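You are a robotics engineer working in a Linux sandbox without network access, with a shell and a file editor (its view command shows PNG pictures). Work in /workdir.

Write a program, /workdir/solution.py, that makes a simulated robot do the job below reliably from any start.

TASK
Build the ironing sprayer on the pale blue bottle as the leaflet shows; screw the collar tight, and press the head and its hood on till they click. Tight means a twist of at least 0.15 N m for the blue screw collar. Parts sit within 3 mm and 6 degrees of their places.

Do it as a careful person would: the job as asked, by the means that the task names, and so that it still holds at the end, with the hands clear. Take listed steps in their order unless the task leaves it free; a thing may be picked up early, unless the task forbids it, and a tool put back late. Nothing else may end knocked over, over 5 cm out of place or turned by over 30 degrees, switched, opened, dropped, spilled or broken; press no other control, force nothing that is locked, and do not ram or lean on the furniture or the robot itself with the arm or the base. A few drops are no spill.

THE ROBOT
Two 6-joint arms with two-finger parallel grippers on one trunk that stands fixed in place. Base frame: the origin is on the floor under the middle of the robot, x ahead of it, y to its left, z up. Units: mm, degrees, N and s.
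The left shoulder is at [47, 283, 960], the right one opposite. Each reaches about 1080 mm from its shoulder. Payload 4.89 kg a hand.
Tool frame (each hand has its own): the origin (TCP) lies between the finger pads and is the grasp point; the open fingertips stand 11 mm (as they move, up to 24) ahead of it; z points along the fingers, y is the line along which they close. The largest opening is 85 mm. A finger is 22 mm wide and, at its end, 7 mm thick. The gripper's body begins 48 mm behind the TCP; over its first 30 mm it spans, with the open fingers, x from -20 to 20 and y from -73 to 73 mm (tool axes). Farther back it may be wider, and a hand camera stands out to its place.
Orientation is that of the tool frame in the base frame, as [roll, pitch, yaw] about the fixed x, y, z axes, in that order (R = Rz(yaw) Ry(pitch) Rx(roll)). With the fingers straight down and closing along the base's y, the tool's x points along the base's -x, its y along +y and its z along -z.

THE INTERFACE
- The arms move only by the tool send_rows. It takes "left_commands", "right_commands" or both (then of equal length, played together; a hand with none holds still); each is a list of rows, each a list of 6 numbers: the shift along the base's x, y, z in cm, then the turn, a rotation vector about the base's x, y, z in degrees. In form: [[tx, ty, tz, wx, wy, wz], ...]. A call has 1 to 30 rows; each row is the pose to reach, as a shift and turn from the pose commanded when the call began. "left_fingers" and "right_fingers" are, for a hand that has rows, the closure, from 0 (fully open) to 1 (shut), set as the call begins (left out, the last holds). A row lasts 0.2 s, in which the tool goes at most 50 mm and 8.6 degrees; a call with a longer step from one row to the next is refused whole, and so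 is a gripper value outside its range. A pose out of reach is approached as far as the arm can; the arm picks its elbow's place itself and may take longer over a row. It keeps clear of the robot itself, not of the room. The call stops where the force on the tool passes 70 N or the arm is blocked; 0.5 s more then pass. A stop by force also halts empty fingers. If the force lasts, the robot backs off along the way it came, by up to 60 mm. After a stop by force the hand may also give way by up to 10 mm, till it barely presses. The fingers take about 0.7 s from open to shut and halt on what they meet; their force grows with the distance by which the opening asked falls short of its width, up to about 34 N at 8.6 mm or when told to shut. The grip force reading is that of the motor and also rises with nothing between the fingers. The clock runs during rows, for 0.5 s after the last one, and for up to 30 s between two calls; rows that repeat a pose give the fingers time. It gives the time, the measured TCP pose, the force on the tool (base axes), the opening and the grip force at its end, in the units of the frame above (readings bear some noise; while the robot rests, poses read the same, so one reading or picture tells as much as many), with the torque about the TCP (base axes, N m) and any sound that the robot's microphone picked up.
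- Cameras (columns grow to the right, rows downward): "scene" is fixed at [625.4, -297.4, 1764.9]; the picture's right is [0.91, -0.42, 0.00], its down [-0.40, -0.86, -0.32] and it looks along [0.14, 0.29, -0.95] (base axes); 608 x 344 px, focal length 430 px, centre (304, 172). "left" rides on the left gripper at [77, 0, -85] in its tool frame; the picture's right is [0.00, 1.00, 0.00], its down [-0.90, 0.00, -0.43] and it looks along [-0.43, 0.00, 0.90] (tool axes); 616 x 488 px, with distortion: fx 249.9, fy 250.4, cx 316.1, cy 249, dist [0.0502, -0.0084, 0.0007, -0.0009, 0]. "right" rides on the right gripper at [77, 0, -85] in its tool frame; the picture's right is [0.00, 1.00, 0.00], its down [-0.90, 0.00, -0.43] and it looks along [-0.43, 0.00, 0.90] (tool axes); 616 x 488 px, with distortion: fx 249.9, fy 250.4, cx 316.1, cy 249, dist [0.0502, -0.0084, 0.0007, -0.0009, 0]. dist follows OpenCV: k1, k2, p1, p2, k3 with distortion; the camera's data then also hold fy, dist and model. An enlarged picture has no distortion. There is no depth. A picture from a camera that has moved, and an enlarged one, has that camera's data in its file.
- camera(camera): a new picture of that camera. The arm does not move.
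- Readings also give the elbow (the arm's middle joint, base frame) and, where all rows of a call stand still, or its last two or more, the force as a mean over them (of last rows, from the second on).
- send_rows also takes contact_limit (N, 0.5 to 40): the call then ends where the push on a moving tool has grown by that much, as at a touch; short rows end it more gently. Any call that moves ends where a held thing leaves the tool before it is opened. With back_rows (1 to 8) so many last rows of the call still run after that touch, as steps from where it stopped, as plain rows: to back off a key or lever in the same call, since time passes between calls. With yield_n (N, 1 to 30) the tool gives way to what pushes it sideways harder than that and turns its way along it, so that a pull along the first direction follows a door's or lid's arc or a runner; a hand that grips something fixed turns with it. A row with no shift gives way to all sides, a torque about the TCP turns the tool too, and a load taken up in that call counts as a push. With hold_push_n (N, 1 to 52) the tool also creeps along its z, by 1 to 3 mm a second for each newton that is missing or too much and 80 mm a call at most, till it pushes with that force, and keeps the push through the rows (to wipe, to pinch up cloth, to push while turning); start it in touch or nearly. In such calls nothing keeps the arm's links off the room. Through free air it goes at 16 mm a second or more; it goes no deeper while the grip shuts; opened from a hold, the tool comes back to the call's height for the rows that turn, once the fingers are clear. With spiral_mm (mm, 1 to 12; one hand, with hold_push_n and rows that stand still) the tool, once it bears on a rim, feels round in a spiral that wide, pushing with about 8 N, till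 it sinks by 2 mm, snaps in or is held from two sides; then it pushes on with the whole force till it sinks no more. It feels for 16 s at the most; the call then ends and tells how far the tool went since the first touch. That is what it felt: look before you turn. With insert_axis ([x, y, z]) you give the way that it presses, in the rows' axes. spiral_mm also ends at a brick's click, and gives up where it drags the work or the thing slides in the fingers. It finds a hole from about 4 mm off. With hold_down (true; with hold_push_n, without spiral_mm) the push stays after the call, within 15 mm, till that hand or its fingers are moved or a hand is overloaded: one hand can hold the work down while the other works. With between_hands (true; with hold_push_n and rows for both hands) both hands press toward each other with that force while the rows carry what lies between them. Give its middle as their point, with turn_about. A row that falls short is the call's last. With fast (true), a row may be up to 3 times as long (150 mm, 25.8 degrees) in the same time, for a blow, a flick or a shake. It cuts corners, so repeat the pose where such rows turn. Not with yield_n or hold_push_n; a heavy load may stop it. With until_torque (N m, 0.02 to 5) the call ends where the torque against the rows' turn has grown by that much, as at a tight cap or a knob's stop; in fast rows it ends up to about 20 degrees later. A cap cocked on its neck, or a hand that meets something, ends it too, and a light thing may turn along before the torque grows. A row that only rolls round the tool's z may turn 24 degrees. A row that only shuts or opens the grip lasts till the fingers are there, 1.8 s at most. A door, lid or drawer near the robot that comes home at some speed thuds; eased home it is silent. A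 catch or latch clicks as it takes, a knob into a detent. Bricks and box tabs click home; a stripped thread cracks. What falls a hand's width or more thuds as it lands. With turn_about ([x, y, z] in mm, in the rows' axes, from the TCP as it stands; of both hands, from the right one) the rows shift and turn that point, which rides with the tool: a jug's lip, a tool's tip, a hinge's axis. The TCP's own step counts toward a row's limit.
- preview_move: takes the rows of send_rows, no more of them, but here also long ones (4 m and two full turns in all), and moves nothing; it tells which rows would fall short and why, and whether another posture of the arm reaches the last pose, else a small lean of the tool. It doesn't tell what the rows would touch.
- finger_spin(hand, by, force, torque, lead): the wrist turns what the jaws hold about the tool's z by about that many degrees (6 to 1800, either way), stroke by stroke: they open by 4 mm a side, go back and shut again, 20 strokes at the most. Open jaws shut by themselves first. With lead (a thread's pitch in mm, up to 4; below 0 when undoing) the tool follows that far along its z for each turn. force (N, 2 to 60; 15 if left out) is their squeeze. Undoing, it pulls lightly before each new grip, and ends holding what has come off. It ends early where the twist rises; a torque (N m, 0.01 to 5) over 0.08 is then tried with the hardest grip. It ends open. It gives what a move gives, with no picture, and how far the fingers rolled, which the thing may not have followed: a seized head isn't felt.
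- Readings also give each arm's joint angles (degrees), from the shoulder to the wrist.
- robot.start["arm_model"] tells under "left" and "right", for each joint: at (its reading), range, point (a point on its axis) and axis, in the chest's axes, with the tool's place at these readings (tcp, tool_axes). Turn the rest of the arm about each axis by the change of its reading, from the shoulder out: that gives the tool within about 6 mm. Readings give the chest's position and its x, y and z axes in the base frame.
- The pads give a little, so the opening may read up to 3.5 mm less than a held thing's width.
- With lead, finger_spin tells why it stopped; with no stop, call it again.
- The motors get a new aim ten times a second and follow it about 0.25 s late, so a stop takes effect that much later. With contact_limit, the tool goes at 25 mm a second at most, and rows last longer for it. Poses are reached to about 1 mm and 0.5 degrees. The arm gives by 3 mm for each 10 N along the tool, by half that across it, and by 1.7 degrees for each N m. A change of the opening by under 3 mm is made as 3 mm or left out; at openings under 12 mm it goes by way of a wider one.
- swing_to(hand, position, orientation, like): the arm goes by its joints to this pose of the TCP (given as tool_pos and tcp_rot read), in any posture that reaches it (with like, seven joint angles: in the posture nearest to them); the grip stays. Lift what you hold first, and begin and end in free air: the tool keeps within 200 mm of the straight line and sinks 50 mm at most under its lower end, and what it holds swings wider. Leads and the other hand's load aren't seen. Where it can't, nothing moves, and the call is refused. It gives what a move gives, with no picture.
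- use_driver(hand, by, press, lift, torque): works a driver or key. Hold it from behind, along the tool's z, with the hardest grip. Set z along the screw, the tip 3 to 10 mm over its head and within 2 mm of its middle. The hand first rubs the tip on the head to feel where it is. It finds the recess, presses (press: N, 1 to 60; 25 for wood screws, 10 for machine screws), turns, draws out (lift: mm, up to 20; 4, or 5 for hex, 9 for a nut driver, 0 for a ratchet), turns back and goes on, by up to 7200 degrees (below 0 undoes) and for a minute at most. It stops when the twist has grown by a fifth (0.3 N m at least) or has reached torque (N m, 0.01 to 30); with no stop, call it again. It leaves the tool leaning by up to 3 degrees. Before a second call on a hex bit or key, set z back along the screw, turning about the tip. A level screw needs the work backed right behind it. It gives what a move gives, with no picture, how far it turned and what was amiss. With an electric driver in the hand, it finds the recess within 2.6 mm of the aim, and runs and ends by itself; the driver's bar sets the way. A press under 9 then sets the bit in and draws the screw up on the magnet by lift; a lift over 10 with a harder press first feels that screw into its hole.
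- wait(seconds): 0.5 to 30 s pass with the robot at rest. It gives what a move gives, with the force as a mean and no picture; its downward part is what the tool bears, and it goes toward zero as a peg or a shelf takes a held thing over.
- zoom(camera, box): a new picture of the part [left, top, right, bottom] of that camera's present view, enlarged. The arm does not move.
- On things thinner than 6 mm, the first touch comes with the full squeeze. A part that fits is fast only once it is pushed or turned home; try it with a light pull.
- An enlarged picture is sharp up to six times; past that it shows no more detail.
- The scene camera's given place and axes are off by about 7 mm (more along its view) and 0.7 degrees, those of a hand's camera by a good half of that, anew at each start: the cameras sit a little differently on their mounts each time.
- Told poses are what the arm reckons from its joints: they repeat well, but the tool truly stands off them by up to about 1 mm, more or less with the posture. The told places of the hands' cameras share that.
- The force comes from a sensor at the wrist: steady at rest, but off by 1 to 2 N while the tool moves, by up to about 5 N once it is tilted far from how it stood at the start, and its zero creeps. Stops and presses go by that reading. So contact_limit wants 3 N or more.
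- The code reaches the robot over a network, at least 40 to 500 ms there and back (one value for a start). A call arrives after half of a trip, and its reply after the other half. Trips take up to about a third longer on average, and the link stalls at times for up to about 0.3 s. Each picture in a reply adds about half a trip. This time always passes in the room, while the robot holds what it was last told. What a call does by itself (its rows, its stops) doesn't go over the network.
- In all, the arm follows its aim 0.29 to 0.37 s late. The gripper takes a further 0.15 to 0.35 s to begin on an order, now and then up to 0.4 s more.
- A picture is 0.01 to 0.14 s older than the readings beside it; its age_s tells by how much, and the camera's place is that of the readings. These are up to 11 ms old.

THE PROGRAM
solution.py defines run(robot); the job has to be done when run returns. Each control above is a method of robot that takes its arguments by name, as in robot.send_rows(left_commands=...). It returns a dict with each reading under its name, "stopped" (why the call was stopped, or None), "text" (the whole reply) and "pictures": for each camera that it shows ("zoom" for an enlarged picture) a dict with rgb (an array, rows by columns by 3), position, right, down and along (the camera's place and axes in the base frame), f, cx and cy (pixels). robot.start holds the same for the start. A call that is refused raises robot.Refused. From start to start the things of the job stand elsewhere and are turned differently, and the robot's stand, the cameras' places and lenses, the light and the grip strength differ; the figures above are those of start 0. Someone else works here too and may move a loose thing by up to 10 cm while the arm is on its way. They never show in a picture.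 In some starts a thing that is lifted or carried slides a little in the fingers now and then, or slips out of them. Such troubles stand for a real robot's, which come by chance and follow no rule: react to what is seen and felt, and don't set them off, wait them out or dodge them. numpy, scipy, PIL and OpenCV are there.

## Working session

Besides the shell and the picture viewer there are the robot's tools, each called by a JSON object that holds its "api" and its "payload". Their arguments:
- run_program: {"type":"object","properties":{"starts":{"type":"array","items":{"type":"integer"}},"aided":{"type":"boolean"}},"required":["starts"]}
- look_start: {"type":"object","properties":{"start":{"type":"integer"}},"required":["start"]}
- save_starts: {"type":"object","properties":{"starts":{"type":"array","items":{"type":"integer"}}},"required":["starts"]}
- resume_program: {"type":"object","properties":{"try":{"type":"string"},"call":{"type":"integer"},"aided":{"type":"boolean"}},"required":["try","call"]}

Start 0 reads:
t: 0.0
left_tool_pos: [566.6, 235.9, 1111.3]
left_tcp_rot: [180.0, -0.1, -179.9]
left_force: [0.0, 0.0, 0.0]
left_torque: [0.0, 0.0, 0.0]
left_grip_width: 85.3
left_grasp_force: 0.0
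left_joint angles: [5.6, 4.2, 0.0, 90.2, 94.4, 90.0, 5.6]
left_elbow: [90.9, 410.0, 1383.9]
right_tool_pos: [551.2, -334.4, 1062.5]
right_tcp_rot: [-180.0, -0.1, 179.9]
right_force: [0.0, 0.0, 0.0]
right_torque: [0.0, 0.0, 0.0]
right_grip_width: 85.3
right_grasp_force: 0.0
right_joint angles: [-5.7, -0.4, 0.0, 102.2, 101.7, 90.0, -5.6]
right_elbow: [57.9, -413.2, 1385.1]
chest position: [0.1, -0.1, 960.1]
chest axes: [[1.0, -0.0002, 0.0], [0.0002, 1.0, 0.0], [0.0, 0.0, 1.0]]
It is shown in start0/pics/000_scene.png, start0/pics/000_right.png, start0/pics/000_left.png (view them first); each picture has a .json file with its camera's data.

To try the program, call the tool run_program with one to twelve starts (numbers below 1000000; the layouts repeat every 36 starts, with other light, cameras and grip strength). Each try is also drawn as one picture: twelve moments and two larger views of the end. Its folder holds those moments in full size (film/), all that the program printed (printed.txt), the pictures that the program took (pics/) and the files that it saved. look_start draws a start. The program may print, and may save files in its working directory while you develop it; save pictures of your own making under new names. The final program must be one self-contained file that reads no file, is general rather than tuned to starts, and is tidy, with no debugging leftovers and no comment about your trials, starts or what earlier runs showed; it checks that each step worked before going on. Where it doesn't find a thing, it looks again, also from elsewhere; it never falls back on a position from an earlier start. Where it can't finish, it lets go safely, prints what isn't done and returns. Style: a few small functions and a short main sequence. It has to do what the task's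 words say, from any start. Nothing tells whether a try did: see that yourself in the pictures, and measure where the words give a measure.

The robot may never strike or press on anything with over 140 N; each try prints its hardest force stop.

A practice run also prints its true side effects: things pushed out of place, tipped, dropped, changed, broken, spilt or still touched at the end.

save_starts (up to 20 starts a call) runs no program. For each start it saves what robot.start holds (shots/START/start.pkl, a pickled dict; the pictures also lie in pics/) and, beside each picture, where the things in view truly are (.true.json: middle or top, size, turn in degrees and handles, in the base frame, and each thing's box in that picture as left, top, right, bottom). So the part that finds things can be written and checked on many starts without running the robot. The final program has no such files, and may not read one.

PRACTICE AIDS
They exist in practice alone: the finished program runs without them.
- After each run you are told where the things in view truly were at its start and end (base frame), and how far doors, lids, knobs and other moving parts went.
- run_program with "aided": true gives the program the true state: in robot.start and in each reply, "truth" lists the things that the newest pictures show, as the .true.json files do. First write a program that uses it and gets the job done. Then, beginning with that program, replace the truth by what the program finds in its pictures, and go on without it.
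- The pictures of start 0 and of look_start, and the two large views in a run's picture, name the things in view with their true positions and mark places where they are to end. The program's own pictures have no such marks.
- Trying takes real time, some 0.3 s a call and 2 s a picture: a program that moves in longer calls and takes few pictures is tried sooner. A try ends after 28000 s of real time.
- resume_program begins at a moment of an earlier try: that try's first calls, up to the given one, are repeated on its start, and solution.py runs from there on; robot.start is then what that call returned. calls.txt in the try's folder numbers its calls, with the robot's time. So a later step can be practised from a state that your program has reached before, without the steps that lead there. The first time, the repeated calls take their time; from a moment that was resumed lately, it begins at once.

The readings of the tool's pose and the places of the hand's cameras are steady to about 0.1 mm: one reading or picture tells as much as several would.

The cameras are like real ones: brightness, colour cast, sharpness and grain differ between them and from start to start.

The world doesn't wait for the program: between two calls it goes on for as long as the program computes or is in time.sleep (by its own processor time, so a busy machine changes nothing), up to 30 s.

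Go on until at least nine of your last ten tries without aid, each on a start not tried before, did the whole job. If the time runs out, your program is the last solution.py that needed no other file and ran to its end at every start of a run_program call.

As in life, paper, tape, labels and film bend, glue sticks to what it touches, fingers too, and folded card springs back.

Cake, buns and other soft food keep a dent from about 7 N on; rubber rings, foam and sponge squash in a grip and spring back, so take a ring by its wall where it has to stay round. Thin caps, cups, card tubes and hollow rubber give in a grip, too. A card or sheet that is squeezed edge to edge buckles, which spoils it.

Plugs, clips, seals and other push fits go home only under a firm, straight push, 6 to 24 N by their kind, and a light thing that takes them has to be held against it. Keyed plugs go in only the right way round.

```bash
cd /workdir; ls -laR . | head -50; cat start0/pics/*.json; nproc; python3 -V
```

```text
.:
total 16
drwxr-xr-x  4 agent agent 4096 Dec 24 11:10 .
drwxr-xr-x 22 root  root  4096 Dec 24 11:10 ..
drwxr-xr-x  2 agent agent 4096 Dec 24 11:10 pics
drwxr-xr-x  3 agent agent 4096 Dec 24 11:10 start0

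./pics:
total 8
drwxr-xr-x 2 agent agent 4096 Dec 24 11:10 .
drwxr-xr-x 4 agent agent 4096 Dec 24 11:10 ..

./start0:
total 12
drwxr-xr-x 3 agent agent 4096 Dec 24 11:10 .
drwxr-xr-x 4 agent agent 4096 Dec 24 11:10 ..
drwxr-xr-x 2 agent agent 4096 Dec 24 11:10 pics

./start0/pics:
total 1116
drwxr-xr-x 2 agent agent   4096 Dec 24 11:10 .
drwxr-xr-x 3 agent agent   4096 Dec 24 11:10 ..
-rw-r--r-- 1 agent agent    270 Jan  1  1970 000_left.json
-rw-r--r-- 1 agent agent 401551 Jan  1  1970 000_left.png
-rw-r--r-- 1 agent agent    273 Jan  1  1970 000_right.json
-rw-r--r-- 1 agent agent 430017 Jan  1  1970 000_right.png
-rw-r--r-- 1 agent agent    193 Jan  1  1970 000_scene.json
-rw-r--r-- 1 agent agent 283592 Jan  1  1970 000_scene.png
{"position": [489.6, 236.5, 1195.7], "right": [-0.0018, 1.0, -0.0001], "down": [0.9033, 0.0016, 0.429], "along": [0.429, 0.0007, -0.9033], "f": 249.9, "cx": 316.1, "cy": 249.0, "fy": 250.4, "dist": [0.0502, -0.0084, 0.0007, -0.0009, 0], "model": "radial", "age_s": 0.02}{"position": [474.2, -334.0, 1147.2], "right": [0.0002, 1.0, 0.0003], "down": [0.9035, -0.0003, 0.4287], "along": [0.4287, 0.0001, -0.9035], "f": 249.9, "cx": 316.1, "cy": 249.0, "fy": 250.4, "dist": [0.0502, -0.0084, 0.0007, -0.0009, 0], "model": "radial", "age_s": 0.028}{"position": [625.4, -297.4, 1764.9], "right": [0.908, -0.419, 0.0], "down": [-0.3964, -0.8591, -0.3237], "along": [0.1356, 0.294, -0.9461], "f": 429.6, "cx": 304.0, "cy": 172.0, "age_s": 0.02}2
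Python 3.13.15
```

View /workdir/start0/pics/000_scene.png

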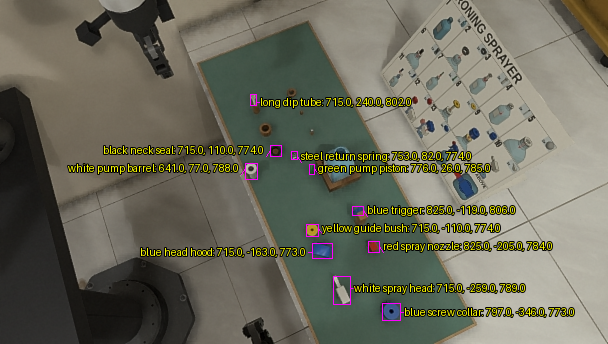

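View /workdir/start0/pics/000_right.png

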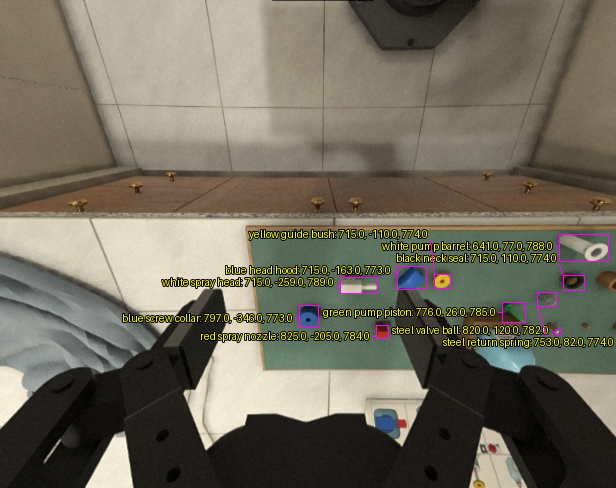

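View /workdir/start0/pics/000_left.png

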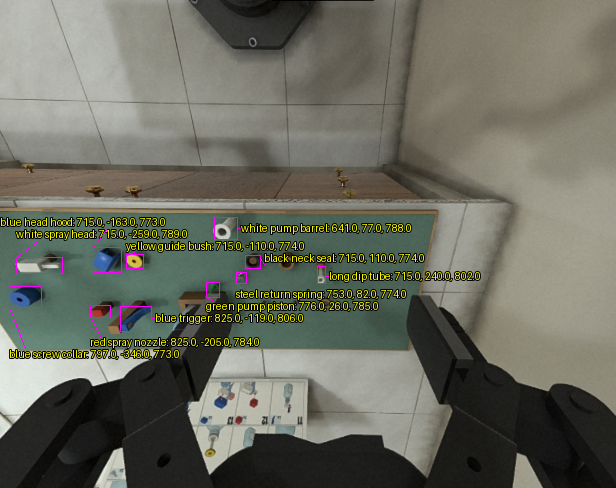

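{"api": "save_starts", "payload": {"starts": [0,1,2,3,4,5,6,7,8,9,10,11,12,13,14,15,16,17]}}

```text
shots/0: start.pkl, pics/000_scene.true.json, pics/000_right.true.json, pics/000_left.true.json
shots/1: start.pkl, pics/000_scene.true.json, pics/000_right.true.json, pics/000_left.true.json
shots/2: start.pkl, pics/000_scene.true.json, pics/000_right.true.json, pics/000_left.true.json
shots/3: start.pkl, pics/000_scene.true.json, pics/000_right.true.json, pics/000_left.true.json
shots/4: start.pkl, pics/000_scene.true.json, pics/000_right.true.json, pics/000_left.true.json
shots/5: start.pkl, pics/000_scene.true.json, pics/000_right.true.json, pics/000_left.true.json
shots/6: start.pkl, pics/000_scene.true.json, pics/000_right.true.json, pics/000_left.true.json
shots/7: start.pkl, pics/000_scene.true.json, pics/000_right.true.json, pics/000_left.true.json
shots/8: start.pkl, pics/000_scene.true.json, pics/000_right.true.json, pics/000_left.true.json
shots/9: start.pkl, pics/000_scene.true.json, pics/000_right.true.json, pics/000_left.true.json
shots/10: start.pkl, pics/000_scene.true.json, pics/000_right.true.json, pics/000_left.true.json
shots/11: start.pkl, pics/000_scene.true.json, pics/000_right.true.json, pics/000_left.true.json
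shots/12: start.pkl, pics/000_scene.true.json, pics/000_right.true.json, pics/000_left.true.json
shots/13: start.pkl, pics/000_scene.true.json, pics/000_right.true.json, pics/000_left.true.json
shots/14: start.pkl, pics/000_scene.true.json, pics/000_right.true.json, pics/000_left.true.json
shots/15: start.pkl, pics/000_scene.true.json, pics/000_right.true.json, pics/000_left.true.json
shots/16: start.pkl, pics/000_scene.true.json, pics/000_right.true.json, pics/000_left.true.json
shots/17: start.pkl, pics/000_scene.true.json, pics/000_right.true.json, pics/000_left.true.json
```

{"api": "save_starts", "payload": {"starts": [18,19,20,21,22,23,24,25,26,27,28,29,30,31,32,33,34,35]}}

```text
shots/18: start.pkl, pics/000_scene.true.json, pics/000_right.true.json, pics/000_left.true.json
shots/19: start.pkl, pics/000_scene.true.json, pics/000_right.true.json, pics/000_left.true.json
shots/20: start.pkl, pics/000_scene.true.json, pics/000_right.true.json, pics/000_left.true.json
shots/21: start.pkl, pics/000_scene.true.json, pics/000_right.true.json, pics/000_left.true.json
shots/22: start.pkl, pics/000_scene.true.json, pics/000_right.true.json, pics/000_left.true.json
shots/23: start.pkl, pics/000_scene.true.json, pics/000_right.true.json, pics/000_left.true.json
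shots/24: start.pkl, pics/000_scene.true.json, pics/000_right.true.json, pics/000_left.true.json
shots/25: start.pkl, pics/000_scene.true.json, pics/000_right.true.json, pics/000_left.true.json
shots/26: start.pkl, pics/000_scene.true.json, pics/000_right.true.json, pics/000_left.true.json
shots/27: start.pkl, pics/000_scene.true.json, pics/000_right.true.json, pics/000_left.true.json
shots/28: start.pkl, pics/000_scene.true.json, pics/000_right.true.json, pics/000_left.true.json
shots/29: start.pkl, pics/000_scene.true.json, pics/000_right.true.json, pics/000_left.true.json
shots/30: start.pkl, pics/000_scene.true.json, pics/000_right.true.json, pics/000_left.true.json
shots/31: start.pkl, pics/000_scene.true.json, pics/000_right.true.json, pics/000_left.true.json
shots/32: start.pkl, pics/000_scene.true.json, pics/000_right.true.json, pics/000_left.true.json
shots/33: start.pkl, pics/000_scene.true.json, pics/000_right.true.json, pics/000_left.true.json
shots/34: start.pkl, pics/000_scene.true.json, pics/000_right.true.json, pics/000_left.true.json
shots/35: start.pkl, pics/000_scene.true.json, pics/000_right.true.json, pics/000_left.true.json
```

```bash
cd /workdir; ls shots/0 shots/0/pics; cat shots/0/pics/000_scene.true.json; echo; python3 -c "
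import pickle
s=pickle.load(open('shots/0/start.pkl','rb'))
for k,v in s.items():
    if k=='pictures':
        for c,p in v.items(): print(c,{a:(b if a!='rgb' else b.shape) for a,b in p.items()})
    else: print(k,repr(v))
"
```

```text
shots/0:
pics
start.pkl

shots/0/pics:
000_left.json
000_left.png
000_left.true.json
000_right.json
000_right.png
000_right.true.json
000_scene.json
000_scene.png
000_scene.true.json
{"time_s": 0.0, "things": [{"name": "black neck seal", "centre": [715.0, 110.0, 774.0], "size": [28.0, 28.0, 9.0], "yaw": -90.0, "tilt": 0, "foot_top_z": [770.0, 779.0], "box": [270, 145, 281, 156]}, {"name": "white pump barrel", "centre": [641.0, 77.0, 788.0], "size": [28.0, 28.0, 52.0], "yaw": 15.0, "tilt": 0, "foot_top_z": [762.0, 814.0], "box": [245, 163, 257, 179]}, {"name": "long dip tube", "centre": [715.0, 240.0, 802.0], "size": [13.0, 13.0, 80.0], "yaw": -90.0, "tilt": 0, "foot_top_z": [762.0, 842.0], "box": [250, 94, 256, 105]}, {"name": "steel valve ball", "centre": [820.0, 120.0, 782.0], "size": [9.0, 9.0, 9.0], "yaw": -90.0, "tilt": 0, "foot_top_z": [778.0, 786.0]}, {"name": "steel return spring", "centre": [753.0, 82.0, 774.0], "size": [13.0, 12.0, 24.0], "yaw": 171.0, "tilt": 0, "foot_top_z": [762.0, 786.0], "box": [291, 151, 297, 159]}, {"name": "green pump piston", "centre": [776.0, 26.0, 785.0], "size": [13.0, 13.0, 46.0], "yaw": 33.0, "tilt": 0, "foot_top_z": [762.0, 808.0], "box": [309, 164, 314, 174]}, {"name": "yellow guide bush", "centre": [715.0, -110.0, 774.0], "size": [28.0, 28.0, 8.0], "yaw": -90.0, "tilt": 0, "foot_top_z": [770.0, 778.0], "box": [306, 224, 318, 236]}, {"name": "blue trigger", "centre": [825.0, -119.0, 806.0], "size": [19.0, 16.0, 55.0], "yaw": -90.0, "tilt": 0, "foot_top_z": [779.0, 834.0], "box": [352, 206, 363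, 215]}, {"name": "red spray nozzle", "centre": [825.0, -205.0, 784.0], "size": [19.0, 16.0, 16.0], "yaw": -90.0, "tilt": 0, "foot_top_z": [776.0, 792.0], "box": [368, 241, 379, 252]}, {"name": "blue screw collar", "centre": [797.0, -346.0, 773.0], "size": [36.0, 36.0, 22.0], "yaw": 172.0, "tilt": 0, "foot_top_z": [762.0, 783.0], "box": [382, 303, 400, 320]}, {"name": "white spray head", "centre": [715.0, -259.0, 789.0], "size": [62.0, 18.0, 27.0], "yaw": -90.0, "tilt": 0, "foot_top_z": [776.0, 803.0], "box": [333, 276, 350, 304]}, {"name": "blue head hood", "centre": [715.0, -163.0, 773.0], "size": [39.0, 25.0, 23.0], "yaw": -37.0, "tilt": 0, "foot_top_z": [762.0, 785.0], "box": [312, 243, 332, 258]}]}
stopped None
text 't: 0.0\nleft_tool_pos: [566.6, 235.9, 1111.3]\nleft_tcp_rot: [180.0, -0.1, -179.9]\nleft_force: [0.0, 0.0, 0.0]\nleft_torque: [0.0, 0.0, 0.0]\nleft_grip_width: 85.3\nleft_grasp_force: 0.0\nleft_joint angles: [5.6, 4.2, 0.0, 90.2, 94.4, 90.0, 5.6]\nleft_elbow: [90.9, 410.0, 1383.9]\nright_tool_pos: [551.2, -334.4, 1062.5]\nright_tcp_rot: [-180.0, -0.1, 179.9]\nright_force: [0.0, 0.0, 0.0]\nright_torque: [0.0, 0.0, 0.0]\nright_grip_width: 85.3\nright_grasp_force: 0.0\nright_joint angles: [-5.7, -0.4, 0.0, 102.2, 101.7, 90.0, -5.6]\nright_elbow: [57.9, -413.2, 1385.1]\nchest position: [0.1, -0.1, 960.1]\nchest axes: [[1.0, -0.0002, 0.0], [0.0002, 1.0, 0.0], [0.0, 0.0, 1.0]]'
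t 0.0
left_tool_pos [566.6, 235.9, 1111.3]
left_tcp_rot [180.0, -0.1, -179.9]
left_force [0.0, 0.0, 0.0]
left_torque [0.0, 0.0, 0.0]
left_grip_width 85.3
left_grasp_force 0.0
left_joint angles [5.6, 4.2, 0.0, 90.2, 94.4, 90.0, 5.6]
left_elbow [90.9, 410.0, 1383.9]
right_tool_pos [551.2, -334.4, 1062.5]
right_tcp_rot [-180.0, -0.1, 179.9]
right_force [0.0, 0.0, 0.0]
right_torque [0.0, 0.0, 0.0]
right_grip_width 85.3
right_grasp_force 0.0
right_joint angles [-5.7, -0.4, 0.0, 102.2, 101.7, 90.0, -5.6]
right_elbow [57.9, -413.2, 1385.1]
chest position [0.1, -0.1, 960.1]
chest axes [[1.0, -0.0002, 0.0], [0.0002, 1.0, 0.0], [0.0, 0.0, 1.0]]
scene {'position': array([ 625.4, -297.4, 1764.9]), 'right': array([ 0.908, -0.419,  0.   ]), 'down': array([-0.3964, -0.8591, -0.3237]), 'along': array([ 0.1356,  0.294 , -0.9461]), 'f': 429.6, 'cx': 304.0, 'cy': 172.0, 'age_s': 0.02, 'rgb': (344, 608, 3)}
right {'position': array([ 474.2, -334. , 1147.2]), 'right': array([2.e-04, 1.e+00, 3.e-04]), 'down': array([ 9.035e-01, -3.000e-04,  4.287e-01]), 'along': array([ 4.287e-01,  1.000e-04, -9.035e-01]), 'f': 249.9, 'cx': 316.1, 'cy': 249.0, 'fy': 250.4, 'dist': array([ 0.0502, -0.0084,  0.0007, -0.0009,  0.    ]), 'model': 'radial', 'age_s': 0.028, 'rgb': (488, 616, 3)}
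left {'position': array([ 489.6,  236.5, 1195.7]), 'right': array([-1.8e-03,  1.0e+00, -1.0e-04]), 'down': array([0.9033, 0.0016, 0.429 ]), 'along': array([ 4.290e-01,  7.000e-04, -9.033e-01]), 'f': 249.9, 'cx': 316.1, 'cy': 249.0, 'fy': 250.4, 'dist': array([ 0.0502, -0.0084,  0.0007, -0.0009,  0.    ]), 'model': 'radial', 'age_s': 0.02, 'rgb': (488, 616, 3)}
arm_model {'left': {'at': [5.56, 4.25, 0.0, 90.19, 94.38, 89.99, 5.64], 'range': [[-170.0, 170.0], [-95.0, 112.0], [0.0, 0.0], [2.0, 164.0], [-66.0, 273.0], [-170.0, 170.0], [-175.0, 175.0]], 'point': [[60.0, 420.0, 0.0], [46.6, 282.6, 0.0], [46.6, 282.6, 0.0], [90.7, 410.0, 423.8], [479.6, 372.1, 393.5], [467.3, 245.7, 393.5], [566.8, 236.0, 293.4]], 'axis': [[0.0, 0.0, -1.0], [0.0969, 0.9953, 0.0], [0.0, 0.0, 0.0], [0.0969, 0.9953, 0.0], [-0.0969, -0.9953, 0.0], [0.9953, -0.0969, -0.001], [0.001, 0.0001, 1.0]], 'slides': [False, False, False, False, False, False, False], 'tcp': [566.6, 236.0, 151.3], 'tool_axes': [[-1.0, -0.0014, 0.001], [-0.0014, 1.0, -0.0001], [-0.001, -0.0001, -1.0]]}, 'right': {'at': [-5.67, -0.41, 0.0, 102.24, 101.74, 89.99, -5.63], 'range': [[-170.0, 170.0], [-95.0, 112.0], [0.0, 0.0], [2.0, 164.0], [-66.0, 273.0], [-170.0, 170.0], [-175.0, 175.0]], 'point': [[60.0, -420.0, 0.0], [73.6, -282.7, 0.0], [73.6, -282.7, 0.0], [57.7, -412.7, 425.0], [439.5, -450.6, 344.6], [452.0, -324.3, 344.6], [551.4, -334.1, 244.4]], 'axis': [[0.0, 0.0, 1.0], [0.0988, 0.9951, 0.0], [0.0, 0.0, 0.0], [0.0988, 0.9951, 0.0], [-0.0988, -0.9951, 0.0], [-0.9951, 0.0988, 0.0016], [-0.0016, 0.0004, -1.0]], 'slides': [False, False, False, False, False, False, False], 'tcp': [551.2, -334.1, 102.4], 'tool_axes': [[-1.0, 0.0007, 0.0016], [0.0007, 1.0, 0.0004], [-0.0016, 0.0004, -1.0]]}}
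```

{"api": "look_start", "payload": {"start": 1}}

```text
t: 0.0
left_tool_pos: [586.2, 378.5, 1057.7]
left_tcp_rot: [180.0, 0.0, 180.0]
left_force: [0.0, 0.0, 0.0]
left_torque: [0.0, 0.0, 0.0]
left_grip_width: 85.2
left_grasp_force: 0.0
left_joint angles: [-10.2, 3.8, 0.0, 98.7, 102.5, 90.0, -10.2]
left_elbow: [89.0, 417.9, 1384.0]
right_tool_pos: [532.7, -174.2, 1126.3]
right_tcp_rot: [180.0, 0.0, 180.0]
right_force: [0.0, 0.0, 0.0]
right_torque: [0.0, 0.0, 0.0]
right_grip_width: 85.2
right_grasp_force: 0.0
right_joint angles: [12.9, 3.2, 0.0, 89.1, 92.3, 90.0, 12.9]
right_elbow: [82.1, -408.1, 1383.9]
chest position: [0.1, -0.0, 960.0]
chest axes: [[1.0, 0.0, 0.0], [0.0, 1.0, 0.0], [0.0, 0.0, 1.0]]
pictures: runs/003_start1/pics/000_scene.png, runs/003_start1/pics/000_right.png, runs/003_start1/pics/000_left.png
```

View /workdir/runs/003_start1/pics/000_scene.png

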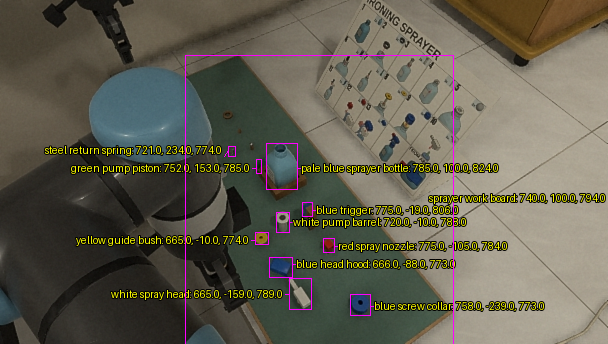

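```bash
cd /workdir; python3 -c "
import json,glob
from PIL import Image
for s in range(36):
    d={}
    for c in ['scene','left','right']:
        for t in json.load(open(f'shots/{s}/pics/000_{c}.true.json'))['things']:
            d[t['name']]=t
    if s<8:
      print(s)
      for n,t in sorted(d.items()): print('   ',n,t['centre'],t['size'],t['yaw'],t['tilt'],t['foot_top_z'],{k:v for k,v in t.items() if k not in ('name','centre','size','yaw','tilt','foot_top_z','box')} or '')
W=Image.new('RGB',(608*3,344*4))
for s in range(12):
    W.paste(Image.open(f'shots/{s}/pics/000_scene.png'),(608*(s%3),344*(s//3)))
W.save('pics/m0.png')
"
```

```text
0
    black neck seal [715.0, 110.0, 774.0] [28.0, 28.0, 9.0] -90.0 0 [770.0, 779.0] 
    blue head hood [715.0, -163.0, 773.0] [39.0, 25.0, 23.0] -37.0 0 [762.0, 785.0] 
    blue screw collar [797.0, -346.0, 773.0] [36.0, 36.0, 22.0] 172.0 0 [762.0, 783.0] 
    blue trigger [825.0, -119.0, 806.0] [19.0, 16.0, 55.0] -90.0 0 [779.0, 834.0] 
    green pump piston [776.0, 26.0, 785.0] [13.0, 13.0, 46.0] 33.0 0 [762.0, 808.0] 
    long dip tube [715.0, 240.0, 802.0] [13.0, 13.0, 80.0] -90.0 0 [762.0, 842.0] 
    red spray nozzle [825.0, -205.0, 784.0] [19.0, 16.0, 16.0] -90.0 0 [776.0, 792.0] 
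    steel return spring [753.0, 82.0, 774.0] [13.0, 12.0, 24.0] 171.0 0 [762.0, 786.0] 
    steel valve ball [820.0, 120.0, 782.0] [9.0, 9.0, 9.0] -90.0 0 [778.0, 786.0] 
    white pump barrel [641.0, 77.0, 788.0] [28.0, 28.0, 52.0] 15.0 0 [762.0, 814.0] 
    white spray head [715.0, -259.0, 789.0] [62.0, 18.0, 27.0] -90.0 0 [776.0, 803.0] 
    yellow guide bush [715.0, -110.0, 774.0] [28.0, 28.0, 8.0] -90.0 0 [770.0, 778.0] 
1
    black neck seal [665.0, 210.0, 774.0] [28.0, 28.0, 9.0] -90.0 0 [770.0, 779.0] 
    blue head hood [666.0, -88.0, 773.0] [39.0, 25.0, 23.0] 125.0 0 [762.0, 785.0] 
    blue screw collar [758.0, -239.0, 773.0] [36.0, 36.0, 22.0] 105.0 0 [762.0, 783.0] 
    blue trigger [775.0, -19.0, 806.0] [19.0, 16.0, 55.0] -90.0 0 [779.0, 834.0] 
    green pump piston [752.0, 153.0, 785.0] [13.0, 13.0, 46.0] 179.0 0 [762.0, 808.0] 
    long dip tube [665.0, 340.0, 802.0] [13.0, 13.0, 80.0] -90.0 0 [762.0, 842.0] 
    pale blue sprayer bottle [785.0, 100.0, 824.0] [58.0, 58.0, 125.0] -90.0 0 [762.0, 887.0] 
    red spray nozzle [775.0, -105.0, 784.0] [19.0, 16.0, 16.0] -90.0 0 [776.0, 792.0] 
    sprayer work board [740.0, 100.0, 794.0] [900.0, 340.0, 88.0] -90.0 0 [750.0, 838.0] 
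    steel return spring [721.0, 234.0, 774.0] [13.0, 12.0, 24.0] 76.0 0 [762.0, 786.0] 
    white pump barrel [720.0, -10.0, 788.0] [28.0, 28.0, 52.0] -157.0 0 [762.0, 814.0] 
    white spray head [665.0, -159.0, 789.0] [62.0, 18.0, 27.0] -90.0 0 [776.0, 803.0] 
    yellow guide bush [665.0, -10.0, 774.0] [28.0, 28.0, 8.0] -90.0 0 [770.0, 778.0] 
2
    black neck seal [765.0, 160.0, 774.0] [28.0, 28.0, 9.0] -90.0 0 [770.0, 779.0] 
    blue head hood [817.0, -301.0, 773.0] [39.0, 25.0, 23.0] 75.0 0 [762.0, 785.0] 
    blue screw collar [813.0, -143.0, 773.0] [36.0, 36.0, 22.0] -109.0 0 [762.0, 783.0] 
    blue trigger [875.0, -69.0, 806.0] [19.0, 16.0, 55.0] -90.0 0 [779.0, 834.0] 
    green pump piston [825.0, 117.0, 785.0] [13.0, 13.0, 46.0] -95.0 0 [762.0, 808.0] 
    long dip tube [765.0, 290.0, 802.0] [13.0, 13.0, 80.0] -90.0 0 [762.0, 842.0] 
    red spray nozzle [875.0, -155.0, 784.0] [19.0, 16.0, 16.0] -90.0 0 [776.0, 792.0] 
    steel return spring [883.0, -11.0, 774.0] [13.0, 12.0, 24.0] 125.0 0 [762.0, 786.0] 
    white pump barrel [690.0, 147.0, 788.0] [28.0, 28.0, 52.0] 31.0 0 [762.0, 814.0] 
    white spray head [765.0, -209.0, 789.0] [62.0, 18.0, 27.0] -90.0 0 [776.0, 803.0] 
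    yellow guide bush [765.0, -60.0, 774.0] [28.0, 28.0, 8.0] -90.0 0 [770.0, 778.0] 
3
    black neck seal [765.0, 210.0, 774.0] [28.0, 28.0, 9.0] -90.0 0 [770.0, 779.0] 
    blue head hood [822.0, -155.0, 773.0] [39.0, 25.0, 23.0] 132.0 0 [762.0, 785.0] 
    blue screw collar [806.0, -76.0, 773.0] [36.0, 36.0, 22.0] -134.0 0 [762.0, 783.0] 
    blue trigger [875.0, -19.0, 806.0] [19.0, 16.0, 55.0] -90.0 0 [779.0, 834.0] 
    green pump piston [838.0, 225.0, 785.0] [13.0, 13.0, 46.0] -23.0 0 [762.0, 808.0] 
    long dip tube [765.0, 340.0, 802.0] [13.0, 13.0, 80.0] -90.0 0 [762.0, 842.0] 
    red spray nozzle [875.0, -105.0, 784.0] [19.0, 16.0, 16.0] -90.0 0 [776.0, 792.0] 
    steel return spring [794.0, 39.0, 774.0] [13.0, 12.0, 24.0] 154.0 0 [762.0, 786.0] 
    white pump barrel [688.0, 61.0, 788.0] [28.0, 28.0, 52.0] -46.0 0 [762.0, 814.0] 
    white spray head [765.0, -159.0, 789.0] [62.0, 18.0, 27.0] -90.0 0 [776.0, 803.0] 
    yellow guide bush [765.0, -10.0, 774.0] [28.0, 28.0, 8.0] -90.0 0 [770.0, 778.0] 
4
    black neck seal [765.0, 210.0, 774.0] [28.0, 28.0, 9.0] -90.0 0 [770.0, 779.0] 
    blue head hood [825.0, -155.0, 773.0] [39.0, 25.0, 23.0] 17.0 0 [762.0, 785.0] 
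    blue screw collar [802.0, -246.0, 773.0] [36.0, 36.0, 22.0] 169.0 0 [762.0, 783.0] 
    blue trigger [875.0, -19.0, 806.0] [19.0, 16.0, 55.0] -90.0 0 [779.0, 834.0] 
    green pump piston [864.0, 159.0, 785.0] [13.0, 13.0, 46.0] 87.0 0 [762.0, 808.0] 
    long dip tube [765.0, 340.0, 802.0] [13.0, 13.0, 80.0] -90.0 0 [762.0, 842.0] 
    pale blue sprayer bottle [885.0, 100.0, 824.0] [58.0, 58.0, 125.0] -90.0 0 [762.0, 887.0] 
    red spray nozzle [875.0, -105.0, 784.0] [19.0, 16.0, 16.0] -90.0 0 [776.0, 792.0] 
    steel return spring [811.0, 208.0, 774.0] [13.0, 12.0, 24.0] 15.0 0 [762.0, 786.0] 
    steel valve ball [870.0, 220.0, 782.0] [9.0, 9.0, 9.0] -90.0 0 [778.0, 786.0] 
    white pump barrel [765.0, 275.0, 788.0] [28.0, 28.0, 52.0] -90.0 0 [762.0, 814.0] 
    white spray head [765.0, -159.0, 789.0] [62.0, 18.0, 27.0] -90.0 0 [776.0, 803.0] 
    yellow guide bush [765.0, -10.0, 774.0] [28.0, 28.0, 8.0] -90.0 0 [770.0, 778.0] 
5
    black neck seal [665.0, 110.0, 774.0] [28.0, 28.0, 9.0] -90.0 0 [770.0, 779.0] 
    blue head hood [792.0, -311.0, 773.0] [39.0, 25.0, 23.0] 38.0 0 [762.0, 785.0] 
    blue screw collar [644.0, -177.0, 773.0] [36.0, 36.0, 22.0] -105.0 0 [762.0, 783.0] 
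    blue trigger [775.0, -119.0, 806.0] [19.0, 16.0, 55.0] -90.0 0 [779.0, 834.0] 
    green pump piston [701.0, 133.0, 785.0] [13.0, 13.0, 46.0] -85.0 0 [762.0, 808.0] 
    long dip tube [665.0, 240.0, 802.0] [13.0, 13.0, 80.0] -90.0 0 [762.0, 842.0] 
    pale blue sprayer bottle [785.0, 0.0, 824.0] [58.0, 58.0, 125.0] -90.0 0 [762.0, 887.0] 
    red spray nozzle [775.0, -205.0, 784.0] [19.0, 16.0, 16.0] -90.0 0 [776.0, 792.0] 
    steel return spring [713.0, -14.0, 774.0] [13.0, 12.0, 24.0] 129.0 0 [762.0, 786.0] 
    steel valve ball [770.0, 120.0, 782.0] [9.0, 9.0, 9.0] -90.0 0 [778.0, 786.0] 
    white pump barrel [606.0, 134.0, 788.0] [28.0, 28.0, 52.0] 65.0 0 [762.0, 814.0] 
    white spray head [665.0, -259.0, 789.0] [62.0, 18.0, 27.0] -90.0 0 [776.0, 803.0] 
    yellow guide bush [665.0, -110.0, 774.0] [28.0, 28.0, 8.0] -90.0 0 [770.0, 778.0] 
6
    black neck seal [765.0, 160.0, 774.0] [28.0, 28.0, 9.0] -90.0 0 [770.0, 779.0] 
    blue head hood [796.0, -129.0, 773.0] [39.0, 25.0, 23.0] 42.0 0 [762.0, 785.0] 
    blue screw collar [787.0, -286.0, 773.0] [36.0, 36.0, 22.0] 61.0 0 [762.0, 783.0] 
    blue trigger [875.0, -69.0, 806.0] [19.0, 16.0, 55.0] -90.0 0 [779.0, 834.0] 
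    green pump piston [870.0, 138.0, 785.0] [13.0, 13.0, 46.0] 164.0 0 [762.0, 808.0] 
    long dip tube [765.0, 290.0, 802.0] [13.0, 13.0, 80.0] -90.0 0 [762.0, 842.0] 
    pale blue sprayer bottle [885.0, 50.0, 824.0] [58.0, 58.0, 125.0] -90.0 0 [762.0, 887.0] 
    red spray nozzle [875.0, -155.0, 784.0] [19.0, 16.0, 16.0] -90.0 0 [776.0, 792.0] 
    sprayer work board [840.0, 50.0, 794.0] [900.0, 340.0, 88.0] -90.0 0 [750.0, 838.0] 
    steel return spring [802.0, 15.0, 774.0] [13.0, 12.0, 24.0] 39.0 0 [762.0, 786.0] 
    steel valve ball [870.0, 170.0, 782.0] [9.0, 9.0, 9.0] -90.0 0 [778.0, 786.0] 
    white pump barrel [765.0, 225.0, 788.0] [28.0, 28.0, 52.0] -90.0 0 [762.0, 814.0] 
    white spray head [765.0, -209.0, 789.0] [62.0, 18.0, 27.0] -90.0 0 [776.0, 803.0] 
    yellow guide bush [765.0, -60.0, 774.0] [28.0, 28.0, 8.0] -90.0 0 [770.0, 778.0] 
7
    black neck seal [765.0, 160.0, 774.0] [28.0, 28.0, 9.0] -90.0 0 [770.0, 779.0] 
    blue head hood [827.0, -202.0, 773.0] [39.0, 25.0, 23.0] -12.0 0 [762.0, 785.0] 
    blue screw collar [829.0, -312.0, 773.0] [36.0, 36.0, 22.0] -38.0 0 [762.0, 783.0] 
    blue trigger [875.0, -69.0, 806.0] [19.0, 16.0, 55.0] -90.0 0 [779.0, 834.0] 
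    green pump piston [896.0, 135.0, 785.0] [13.0, 13.0, 46.0] -29.0 0 [762.0, 808.0] 
    long dip tube [765.0, 290.0, 802.0] [13.0, 13.0, 80.0] -90.0 0 [762.0, 842.0] 
    red spray nozzle [875.0, -155.0, 784.0] [19.0, 16.0, 16.0] -90.0 0 [776.0, 792.0] 
    steel return spring [820.0, 52.0, 774.0] [13.0, 12.0, 24.0] -162.0 0 [762.0, 786.0] 
    steel valve ball [870.0, 170.0, 782.0] [9.0, 9.0, 9.0] -90.0 0 [778.0, 786.0] 
    white pump barrel [740.0, 84.0, 788.0] [28.0, 28.0, 52.0] 68.0 0 [762.0, 814.0] 
    white spray head [765.0, -209.0, 789.0] [62.0, 18.0, 27.0] -90.0 0 [776.0, 803.0] 
    yellow guide bush [765.0, -60.0, 774.0] [28.0, 28.0, 8.0] -90.0 0 [770.0, 778.0] 
```

View /workdir/pics/m0.png

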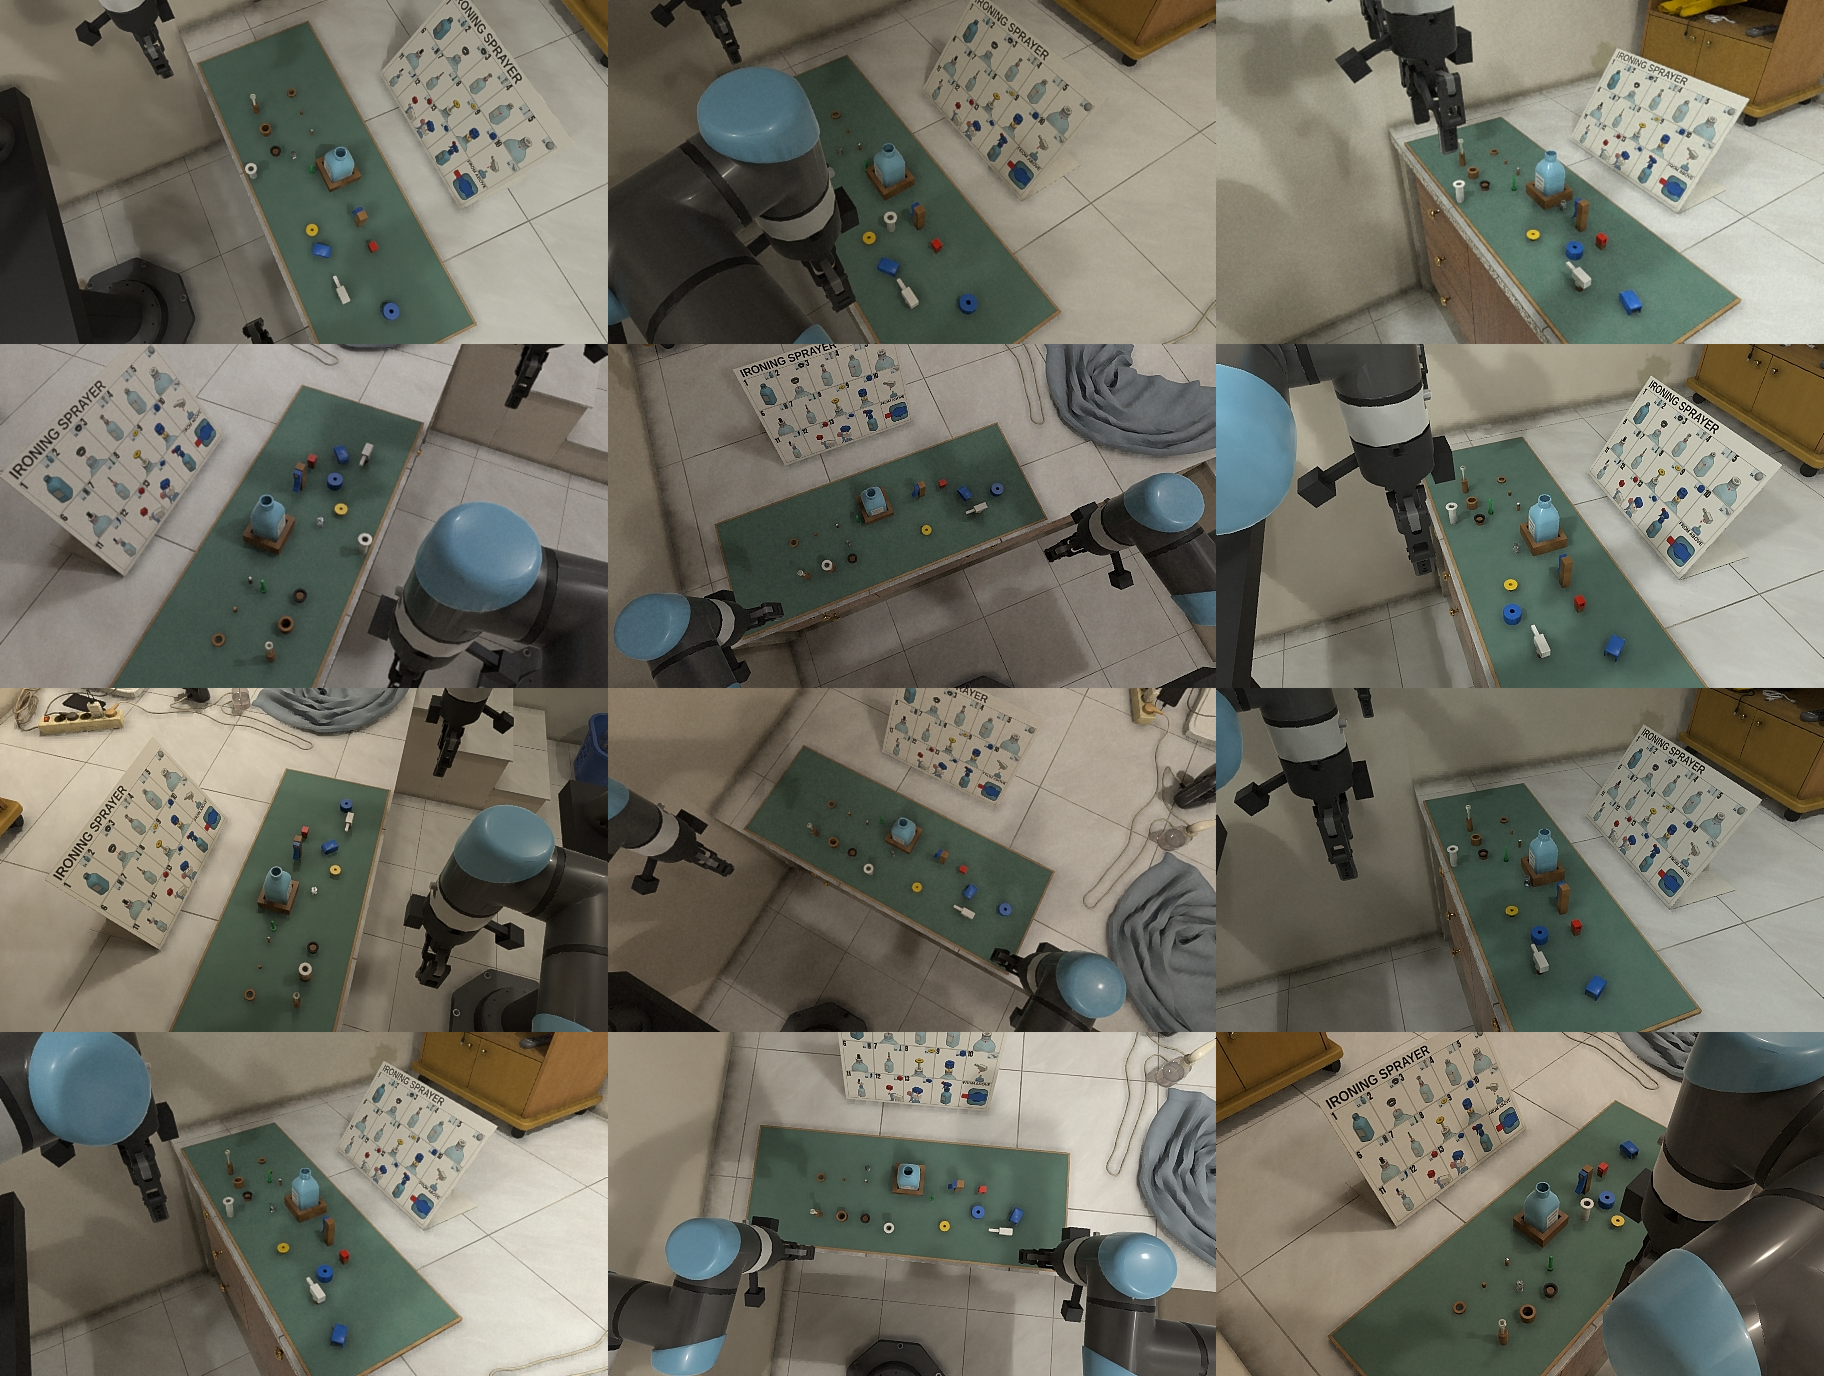

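```bash
cd /workdir; cat > lay.py <<'E'
import json,pickle
import numpy as np
def truth(s):
    d={}
    for c in ['scene','left','right']:
        for t in json.load(open(f'shots/{s}/pics/000_{c}.true.json'))['things']:
            d[t['name']]=t
    return d
if __name__=='__main__':
  names=set()
  for s in range(36): names|=set(truth(s))
  print(names)
  for s in range(36):
    d=truth(s)
    b=np.array(d['yellow guide bush']['centre'])+[120,110,0] if 'yellow guide bush' in d else np.array(d['white spray head']['centre'])+[120,259,0]
    out=f'{s:2d} B={b[:2]} z={d["blue screw collar"]["foot_top_z"][0]} '
    for n in ['white pump barrel','steel return spring','green pump piston','blue screw collar','blue head hood']:
        if n in d:
            c=np.array(d[n]['centre'])-b
            out+=f'{n.split()[-1][:4]}({c[0]:4.0f},{c[1]:4.0f},{d[n]["yaw"]:4.0f}) '
        else: out+=' '*21
    for n,o in {'black neck seal':(-120,110),'long dip tube':(-120,240),'steel valve ball':(-15,120),'blue trigger':(-10,-119),'red spray nozzle':(-10,-205),'white spray head':(-120,-259),'pale blue sprayer bottle':(0,0)}.items():
        if n in d:
            c=np.array(d[n]['centre'])-b
            if abs(c[:2]-o).max()>0.5 or d[n]['yaw']!=-90: out+=f' !{n}{c[:2]}{d[n]["yaw"]}'
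    print(out)
E
python3 lay.py
cat > solution.py <<'E'
import numpy as np
from PIL import Image
def run(robot):
    print([m for m in dir(robot) if not m.startswith('_')])
    r=robot.zoom(camera='scene',box=[380,0,580,210])
    r=robot.zoom(camera='scene',box=[380,60,480,160])
    r=robot.zoom(camera='scene',box=[230,80,380,200])
    print(r['text'])
E
```

```text
{'yellow guide bush', 'steel valve ball', 'pale blue sprayer bottle', 'sprayer work board', 'black neck seal', 'blue trigger', 'long dip tube', 'green pump piston', 'white pump barrel', 'white spray head', 'blue head hood', 'blue screw collar', 'red spray nozzle', 'steel return spring'}
 0 B=[835.   0.] z=762.0 barr(-194,  77,  15) spri( -82,  82, 171) pist( -59,  26,  33) coll( -38,-346, 172) hood(-120,-163, -37) 
 1 B=[785. 100.] z=762.0 barr( -65,-110,-157) spri( -64, 134,  76) pist( -33,  53, 179) coll( -27,-339, 105) hood(-119,-188, 125) 
 2 B=[885.  50.] z=762.0 barr(-195,  97,  31) spri(  -2, -61, 125) pist( -60,  67, -95) coll( -72,-193,-109) hood( -68,-351,  75) 
 3 B=[885. 100.] z=762.0 barr(-197, -39, -46) spri( -91, -61, 154) pist( -47, 125, -23) coll( -79,-176,-134) hood( -63,-255, 132) 
 4 B=[885. 100.] z=762.0 barr(-120, 175, -90) spri( -74, 108,  15) pist( -21,  59,  87) coll( -83,-346, 169) hood( -60,-255,  17) 
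 5 B=[785.   0.] z=762.0 barr(-179, 134,  65) spri( -72, -14, 129) pist( -84, 133, -85) coll(-141,-177,-105) hood(   7,-311,  38) 
 6 B=[885.  50.] z=762.0 barr(-120, 175, -90) spri( -83, -35,  39) pist( -15,  88, 164) coll( -98,-336,  61) hood( -89,-179,  42) 
 7 B=[885.  50.] z=762.0 barr(-145,  34,  68) spri( -65,   2,-162) pist(  11,  85, -29) coll( -56,-362, -38) hood( -58,-252, -12) 
 8 B=[935.  50.] z=762.0 barr(-198, 106,  72) spri( -51, -26, -95) pist( -69,  76, -57) coll( -89,-194, 103) hood( -39,-347,  32) 
 9 B=[835. 150.] z=762.0 barr(-185,  71,  77) spri( -82,  34, -91) pist( -36, 149,-132) coll( -72,-222, 147) hood(-125,-366,  45) 
10 B=[835.   0.] z=762.0 barr(-142,  39,-126) spri(  22, 120,-117) pist( -45, -68, -28) coll( -73,-198, 152) hood( -73,-304, -21) 
11 B=[835.   0.] z=762.0 barr( -58, -78, -44) spri( -71, 143, 131) pist( -85,  69,-122) coll( -68,-142, 143) hood( -16,-306, -14) 
12 B=[885. 150.] z=762.0 barr(-155,  50,   1) spri( -54,  62, 132) pist( -98, -36,-145) coll(-138,-159, 159) hood( -49,-340,-154) 
13 B=[835. 150.] z=762.0 barr(-163,  54,  68) spri(  12, 147, -54) pist( -67, 130, 178) coll( -67,-190, 156) hood( -72,-303, 108) 
14 B=[885.   0.] z=762.0 barr(-118, -57,-131) spri( -56,  91,-149) pist( -15, 250, -90) coll( -32,-361,-150) hood( -80,-179,  12) 
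15 B=[885.   0.] z=762.0 barr(-140,  10,  96) spri( -98,  66, 153) pist( -28,  51,-135) coll( -16,-348,-134) hood(-105,-166,  26) 
16 B=[885.   0.] z=762.0 barr(-206, -53,-114) spri( -78,  76, -96) pist( -47,  80,-104) coll(-135,-168, 149) hood(  -5,-326,-119) 
17 B=[935.  50.] z=762.0 barr(-162, -34, 120) spri( -89,  66,  74) pist( -57,   5,-168) coll(-144,-166, -78) hood(  21,-354, -31) 
18 B=[885. 100.] z=762.0 barr(-120, 175, -90) spri( -54, -66,  37) pist( -82, -61,  -2) coll( -94,-347, -47) hood(-129,-190,-175) 
19 B=[785. 100.] z=762.0 barr(-170, 133, -28) spri(  36,  73, -75) pist(  29, -51,-105) coll( -64,-236, 124) hood(-144,-174,  39) 
20 B=[835. 150.] z=762.0 barr(-172, -12,-144) spri( -78,  74,  43) pist( -74, 122,  96) coll( -96,-328, -79) hood( -38,-329,-138) 
21 B=[835.   0.] z=762.0 barr(-177,  96, 104) spri(  20,  57,  19) pist(  20, 133, 167) coll( -18,-335,   1) hood( -38,-281,-113) 
22 B=[785. 150.] z=762.0 barr(-166,  41, 112) spri( -60, -69, -97) pist(  26, 147,-154) coll( -71,-164,  22) hood( -61,-287,-164) 
23 B=[835. 100.] z=762.0 barr(-188,  65, -23) spri(  20, 125,  12) pist( -66,   1, -34) coll( -71,-359, -60) hood( -34,-285, 158) 
24 B=[785.   0.] z=762.0 barr(-153,  23, -18) spri(  27,  83, -15) pist( -20, 149,-145) coll( -77,-345, 175) hood(-128,-154,-175) 
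25 B=[835.  50.] z=762.0 barr(-196, 137,  99) spri( -32,  58,  98) pist( -62, -30,  32) coll( -90,-328, -83) hood(  11,-334, -77) 
26 B=[785. 150.] z=762.0 barr(-116,  24,-110) spri( -15, 185, -90) pist( -77,  92,  91) coll( -79,-166,-120) hood(  30,-327,  87) 
27 B=[785.   0.] z=762.0 barr(-173, -86,-168) spri( -59,  63, -43) pist( -72, 152, -81) coll( -74,-262,   1) hood( -53,-380, 119) 
28 B=[835. 100.] z=762.0 barr(-177,  -6, 164) spri(  -7,  71, 155) pist(  12, 142,-132) coll( -62,-274,-161) hood( -81,-166, -55) 
29 B=[935.   0.] z=762.0 barr(-183,-138,  77) spri( -34, -53,-150) pist( -71,  36,  79) coll(-120,-180, -90) hood( -54,-218,  96) 
30 B=[835. 150.] z=762.0 barr(-156, -60,  50) spri( -78, 100, -76) pist( -15, 250, -90) coll( -64,-340, -26) hood(   3,-310,  14) 
31 B=[835.   0.] z=762.0 barr(-120, 175, -90) spri( -65, -30,  55) pist( -44, 151,  61) coll(  -6,-361, -72) hood( -66,-315, 174) 
32 B=[835. 100.] z=762.0 barr(-189,  48, 157) spri(-107, -44,  31) pist( -82,  58, -81) coll( -88,-176, 122) hood(-121,-353, -32) 
33 B=[785.  50.] z=762.0 barr(-174, 113,-169) spri(  10,  55, -25) pist( -79, 113,  70) coll(-102,-169, -88) hood( -39,-258, -73) 
34 B=[835. 100.] z=762.0 barr(-118,  69,-180) spri( -65,   6,-177) pist( -91, -26, -76) coll(-124,-160, 101) hood( -71,-328, 171) 
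35 B=[835. 100.] z=762.0 barr(-190, -18, -63) spri(-110, -43,-114) pist( -42, 102,  22) coll( -70,-354, 121) hood( -37,-275, 134) 
```

{"api": "run_program", "payload": {"starts": [0], "aided": true}}

```text
start 0: the program ran to its end; ended at 1 s after 3 calls; force stops 0; side effects: none; picture: runs/004_start0/film.png
truly, at the start (base frame, mm): black neck seal middle [715.0, 110.0, 774.0], turned -90.0 degrees; white pump barrel middle [641.0, 77.0, 788.0], turned 15.0 degrees; long dip tube middle [715.0, 240.0, 802.0], turned -90.0 degrees; steel valve ball middle [820.0, 120.0, 782.0], turned -90.0 degrees; steel return spring middle [753.0, 82.0, 774.0], turned 171.0 degrees; green pump piston middle [776.0, 26.0, 785.0], turned 33.0 degrees; yellow guide bush middle [715.0, -110.0, 774.0], turned -90.0 degrees; blue trigger middle [825.0, -119.0, 806.0], turned -90.0 degrees; red spray nozzle middle [825.0, -205.0, 784.0], turned -90.0 degrees; blue screw collar middle [797.0, -346.0, 773.0], turned 172.0 degrees; white spray head middle [715.0, -259.0, 789.0], turned -90.0 degrees; blue head hood middle [715.0, -163.0, 773.0], turned -37.0 degrees
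truly, at the end (base frame, mm): black neck seal middle [715.0, 110.0, 774.0], turned -90.0 degrees; white pump barrel middle [641.0, 77.0, 788.0], turned 15.0 degrees; long dip tube middle [715.0, 240.0, 802.0], turned -90.0 degrees; steel valve ball middle [820.0, 120.0, 782.0], turned -90.0 degrees; steel return spring middle [753.0, 82.0, 774.0], turned 171.0 degrees; green pump piston middle [776.0, 26.0, 785.0], turned 33.0 degrees; yellow guide bush middle [715.0, -110.0, 774.0], turned -90.0 degrees; blue trigger middle [825.0, -119.0, 806.0], turned -90.0 degrees; red spray nozzle middle [825.0, -205.0, 784.0], turned -90.0 degrees; blue screw collar middle [797.0, -346.0, 773.0], turned 172.0 degrees; white spray head middle [715.0, -259.0, 789.0], turned -90.0 degrees; blue head hood middle [715.0, -163.0, 773.0], turned -37.0 degrees
['Refused', 'start']
2.87 times; it has an f, cx and cy of its own
```

```bash
cd /workdir; ls -R runs/004_start0; cat runs/004_start0/calls.txt; cat runs/004_start0/pics/001*.json
```

```text
runs/004_start0:
calls.txt
film
film.png
pics
printed.txt
solution.py

runs/004_start0/film:
00_0s.png
01_0s.png
02_0s.png
03_0s.png
04_0s.png
05_0s.png
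06_1s.png
07_1s.png
08_1s.png
09_1s.png
10_1s.png
11_1s.png

runs/004_start0/pics:
000_left.json
000_left.png
000_right.json
000_right.png
000_scene.json
000_scene.png
001_zoom.json
001_zoom.png
002_zoom.json
002_zoom.png
003_zoom.json
003_zoom.png
1 0.1 s zoom
2 0.3 s zoom
3 0.5 s zoom
{"position": [625.4, -297.4, 1764.9], "right": [0.908, -0.419, 0.0], "down": [-0.3964, -0.8591, -0.3237], "along": [0.1356, 0.294, -0.9461], "f": 703.7, "cx": 110.0, "cy": 281.8, "age_s": 0.019}
```

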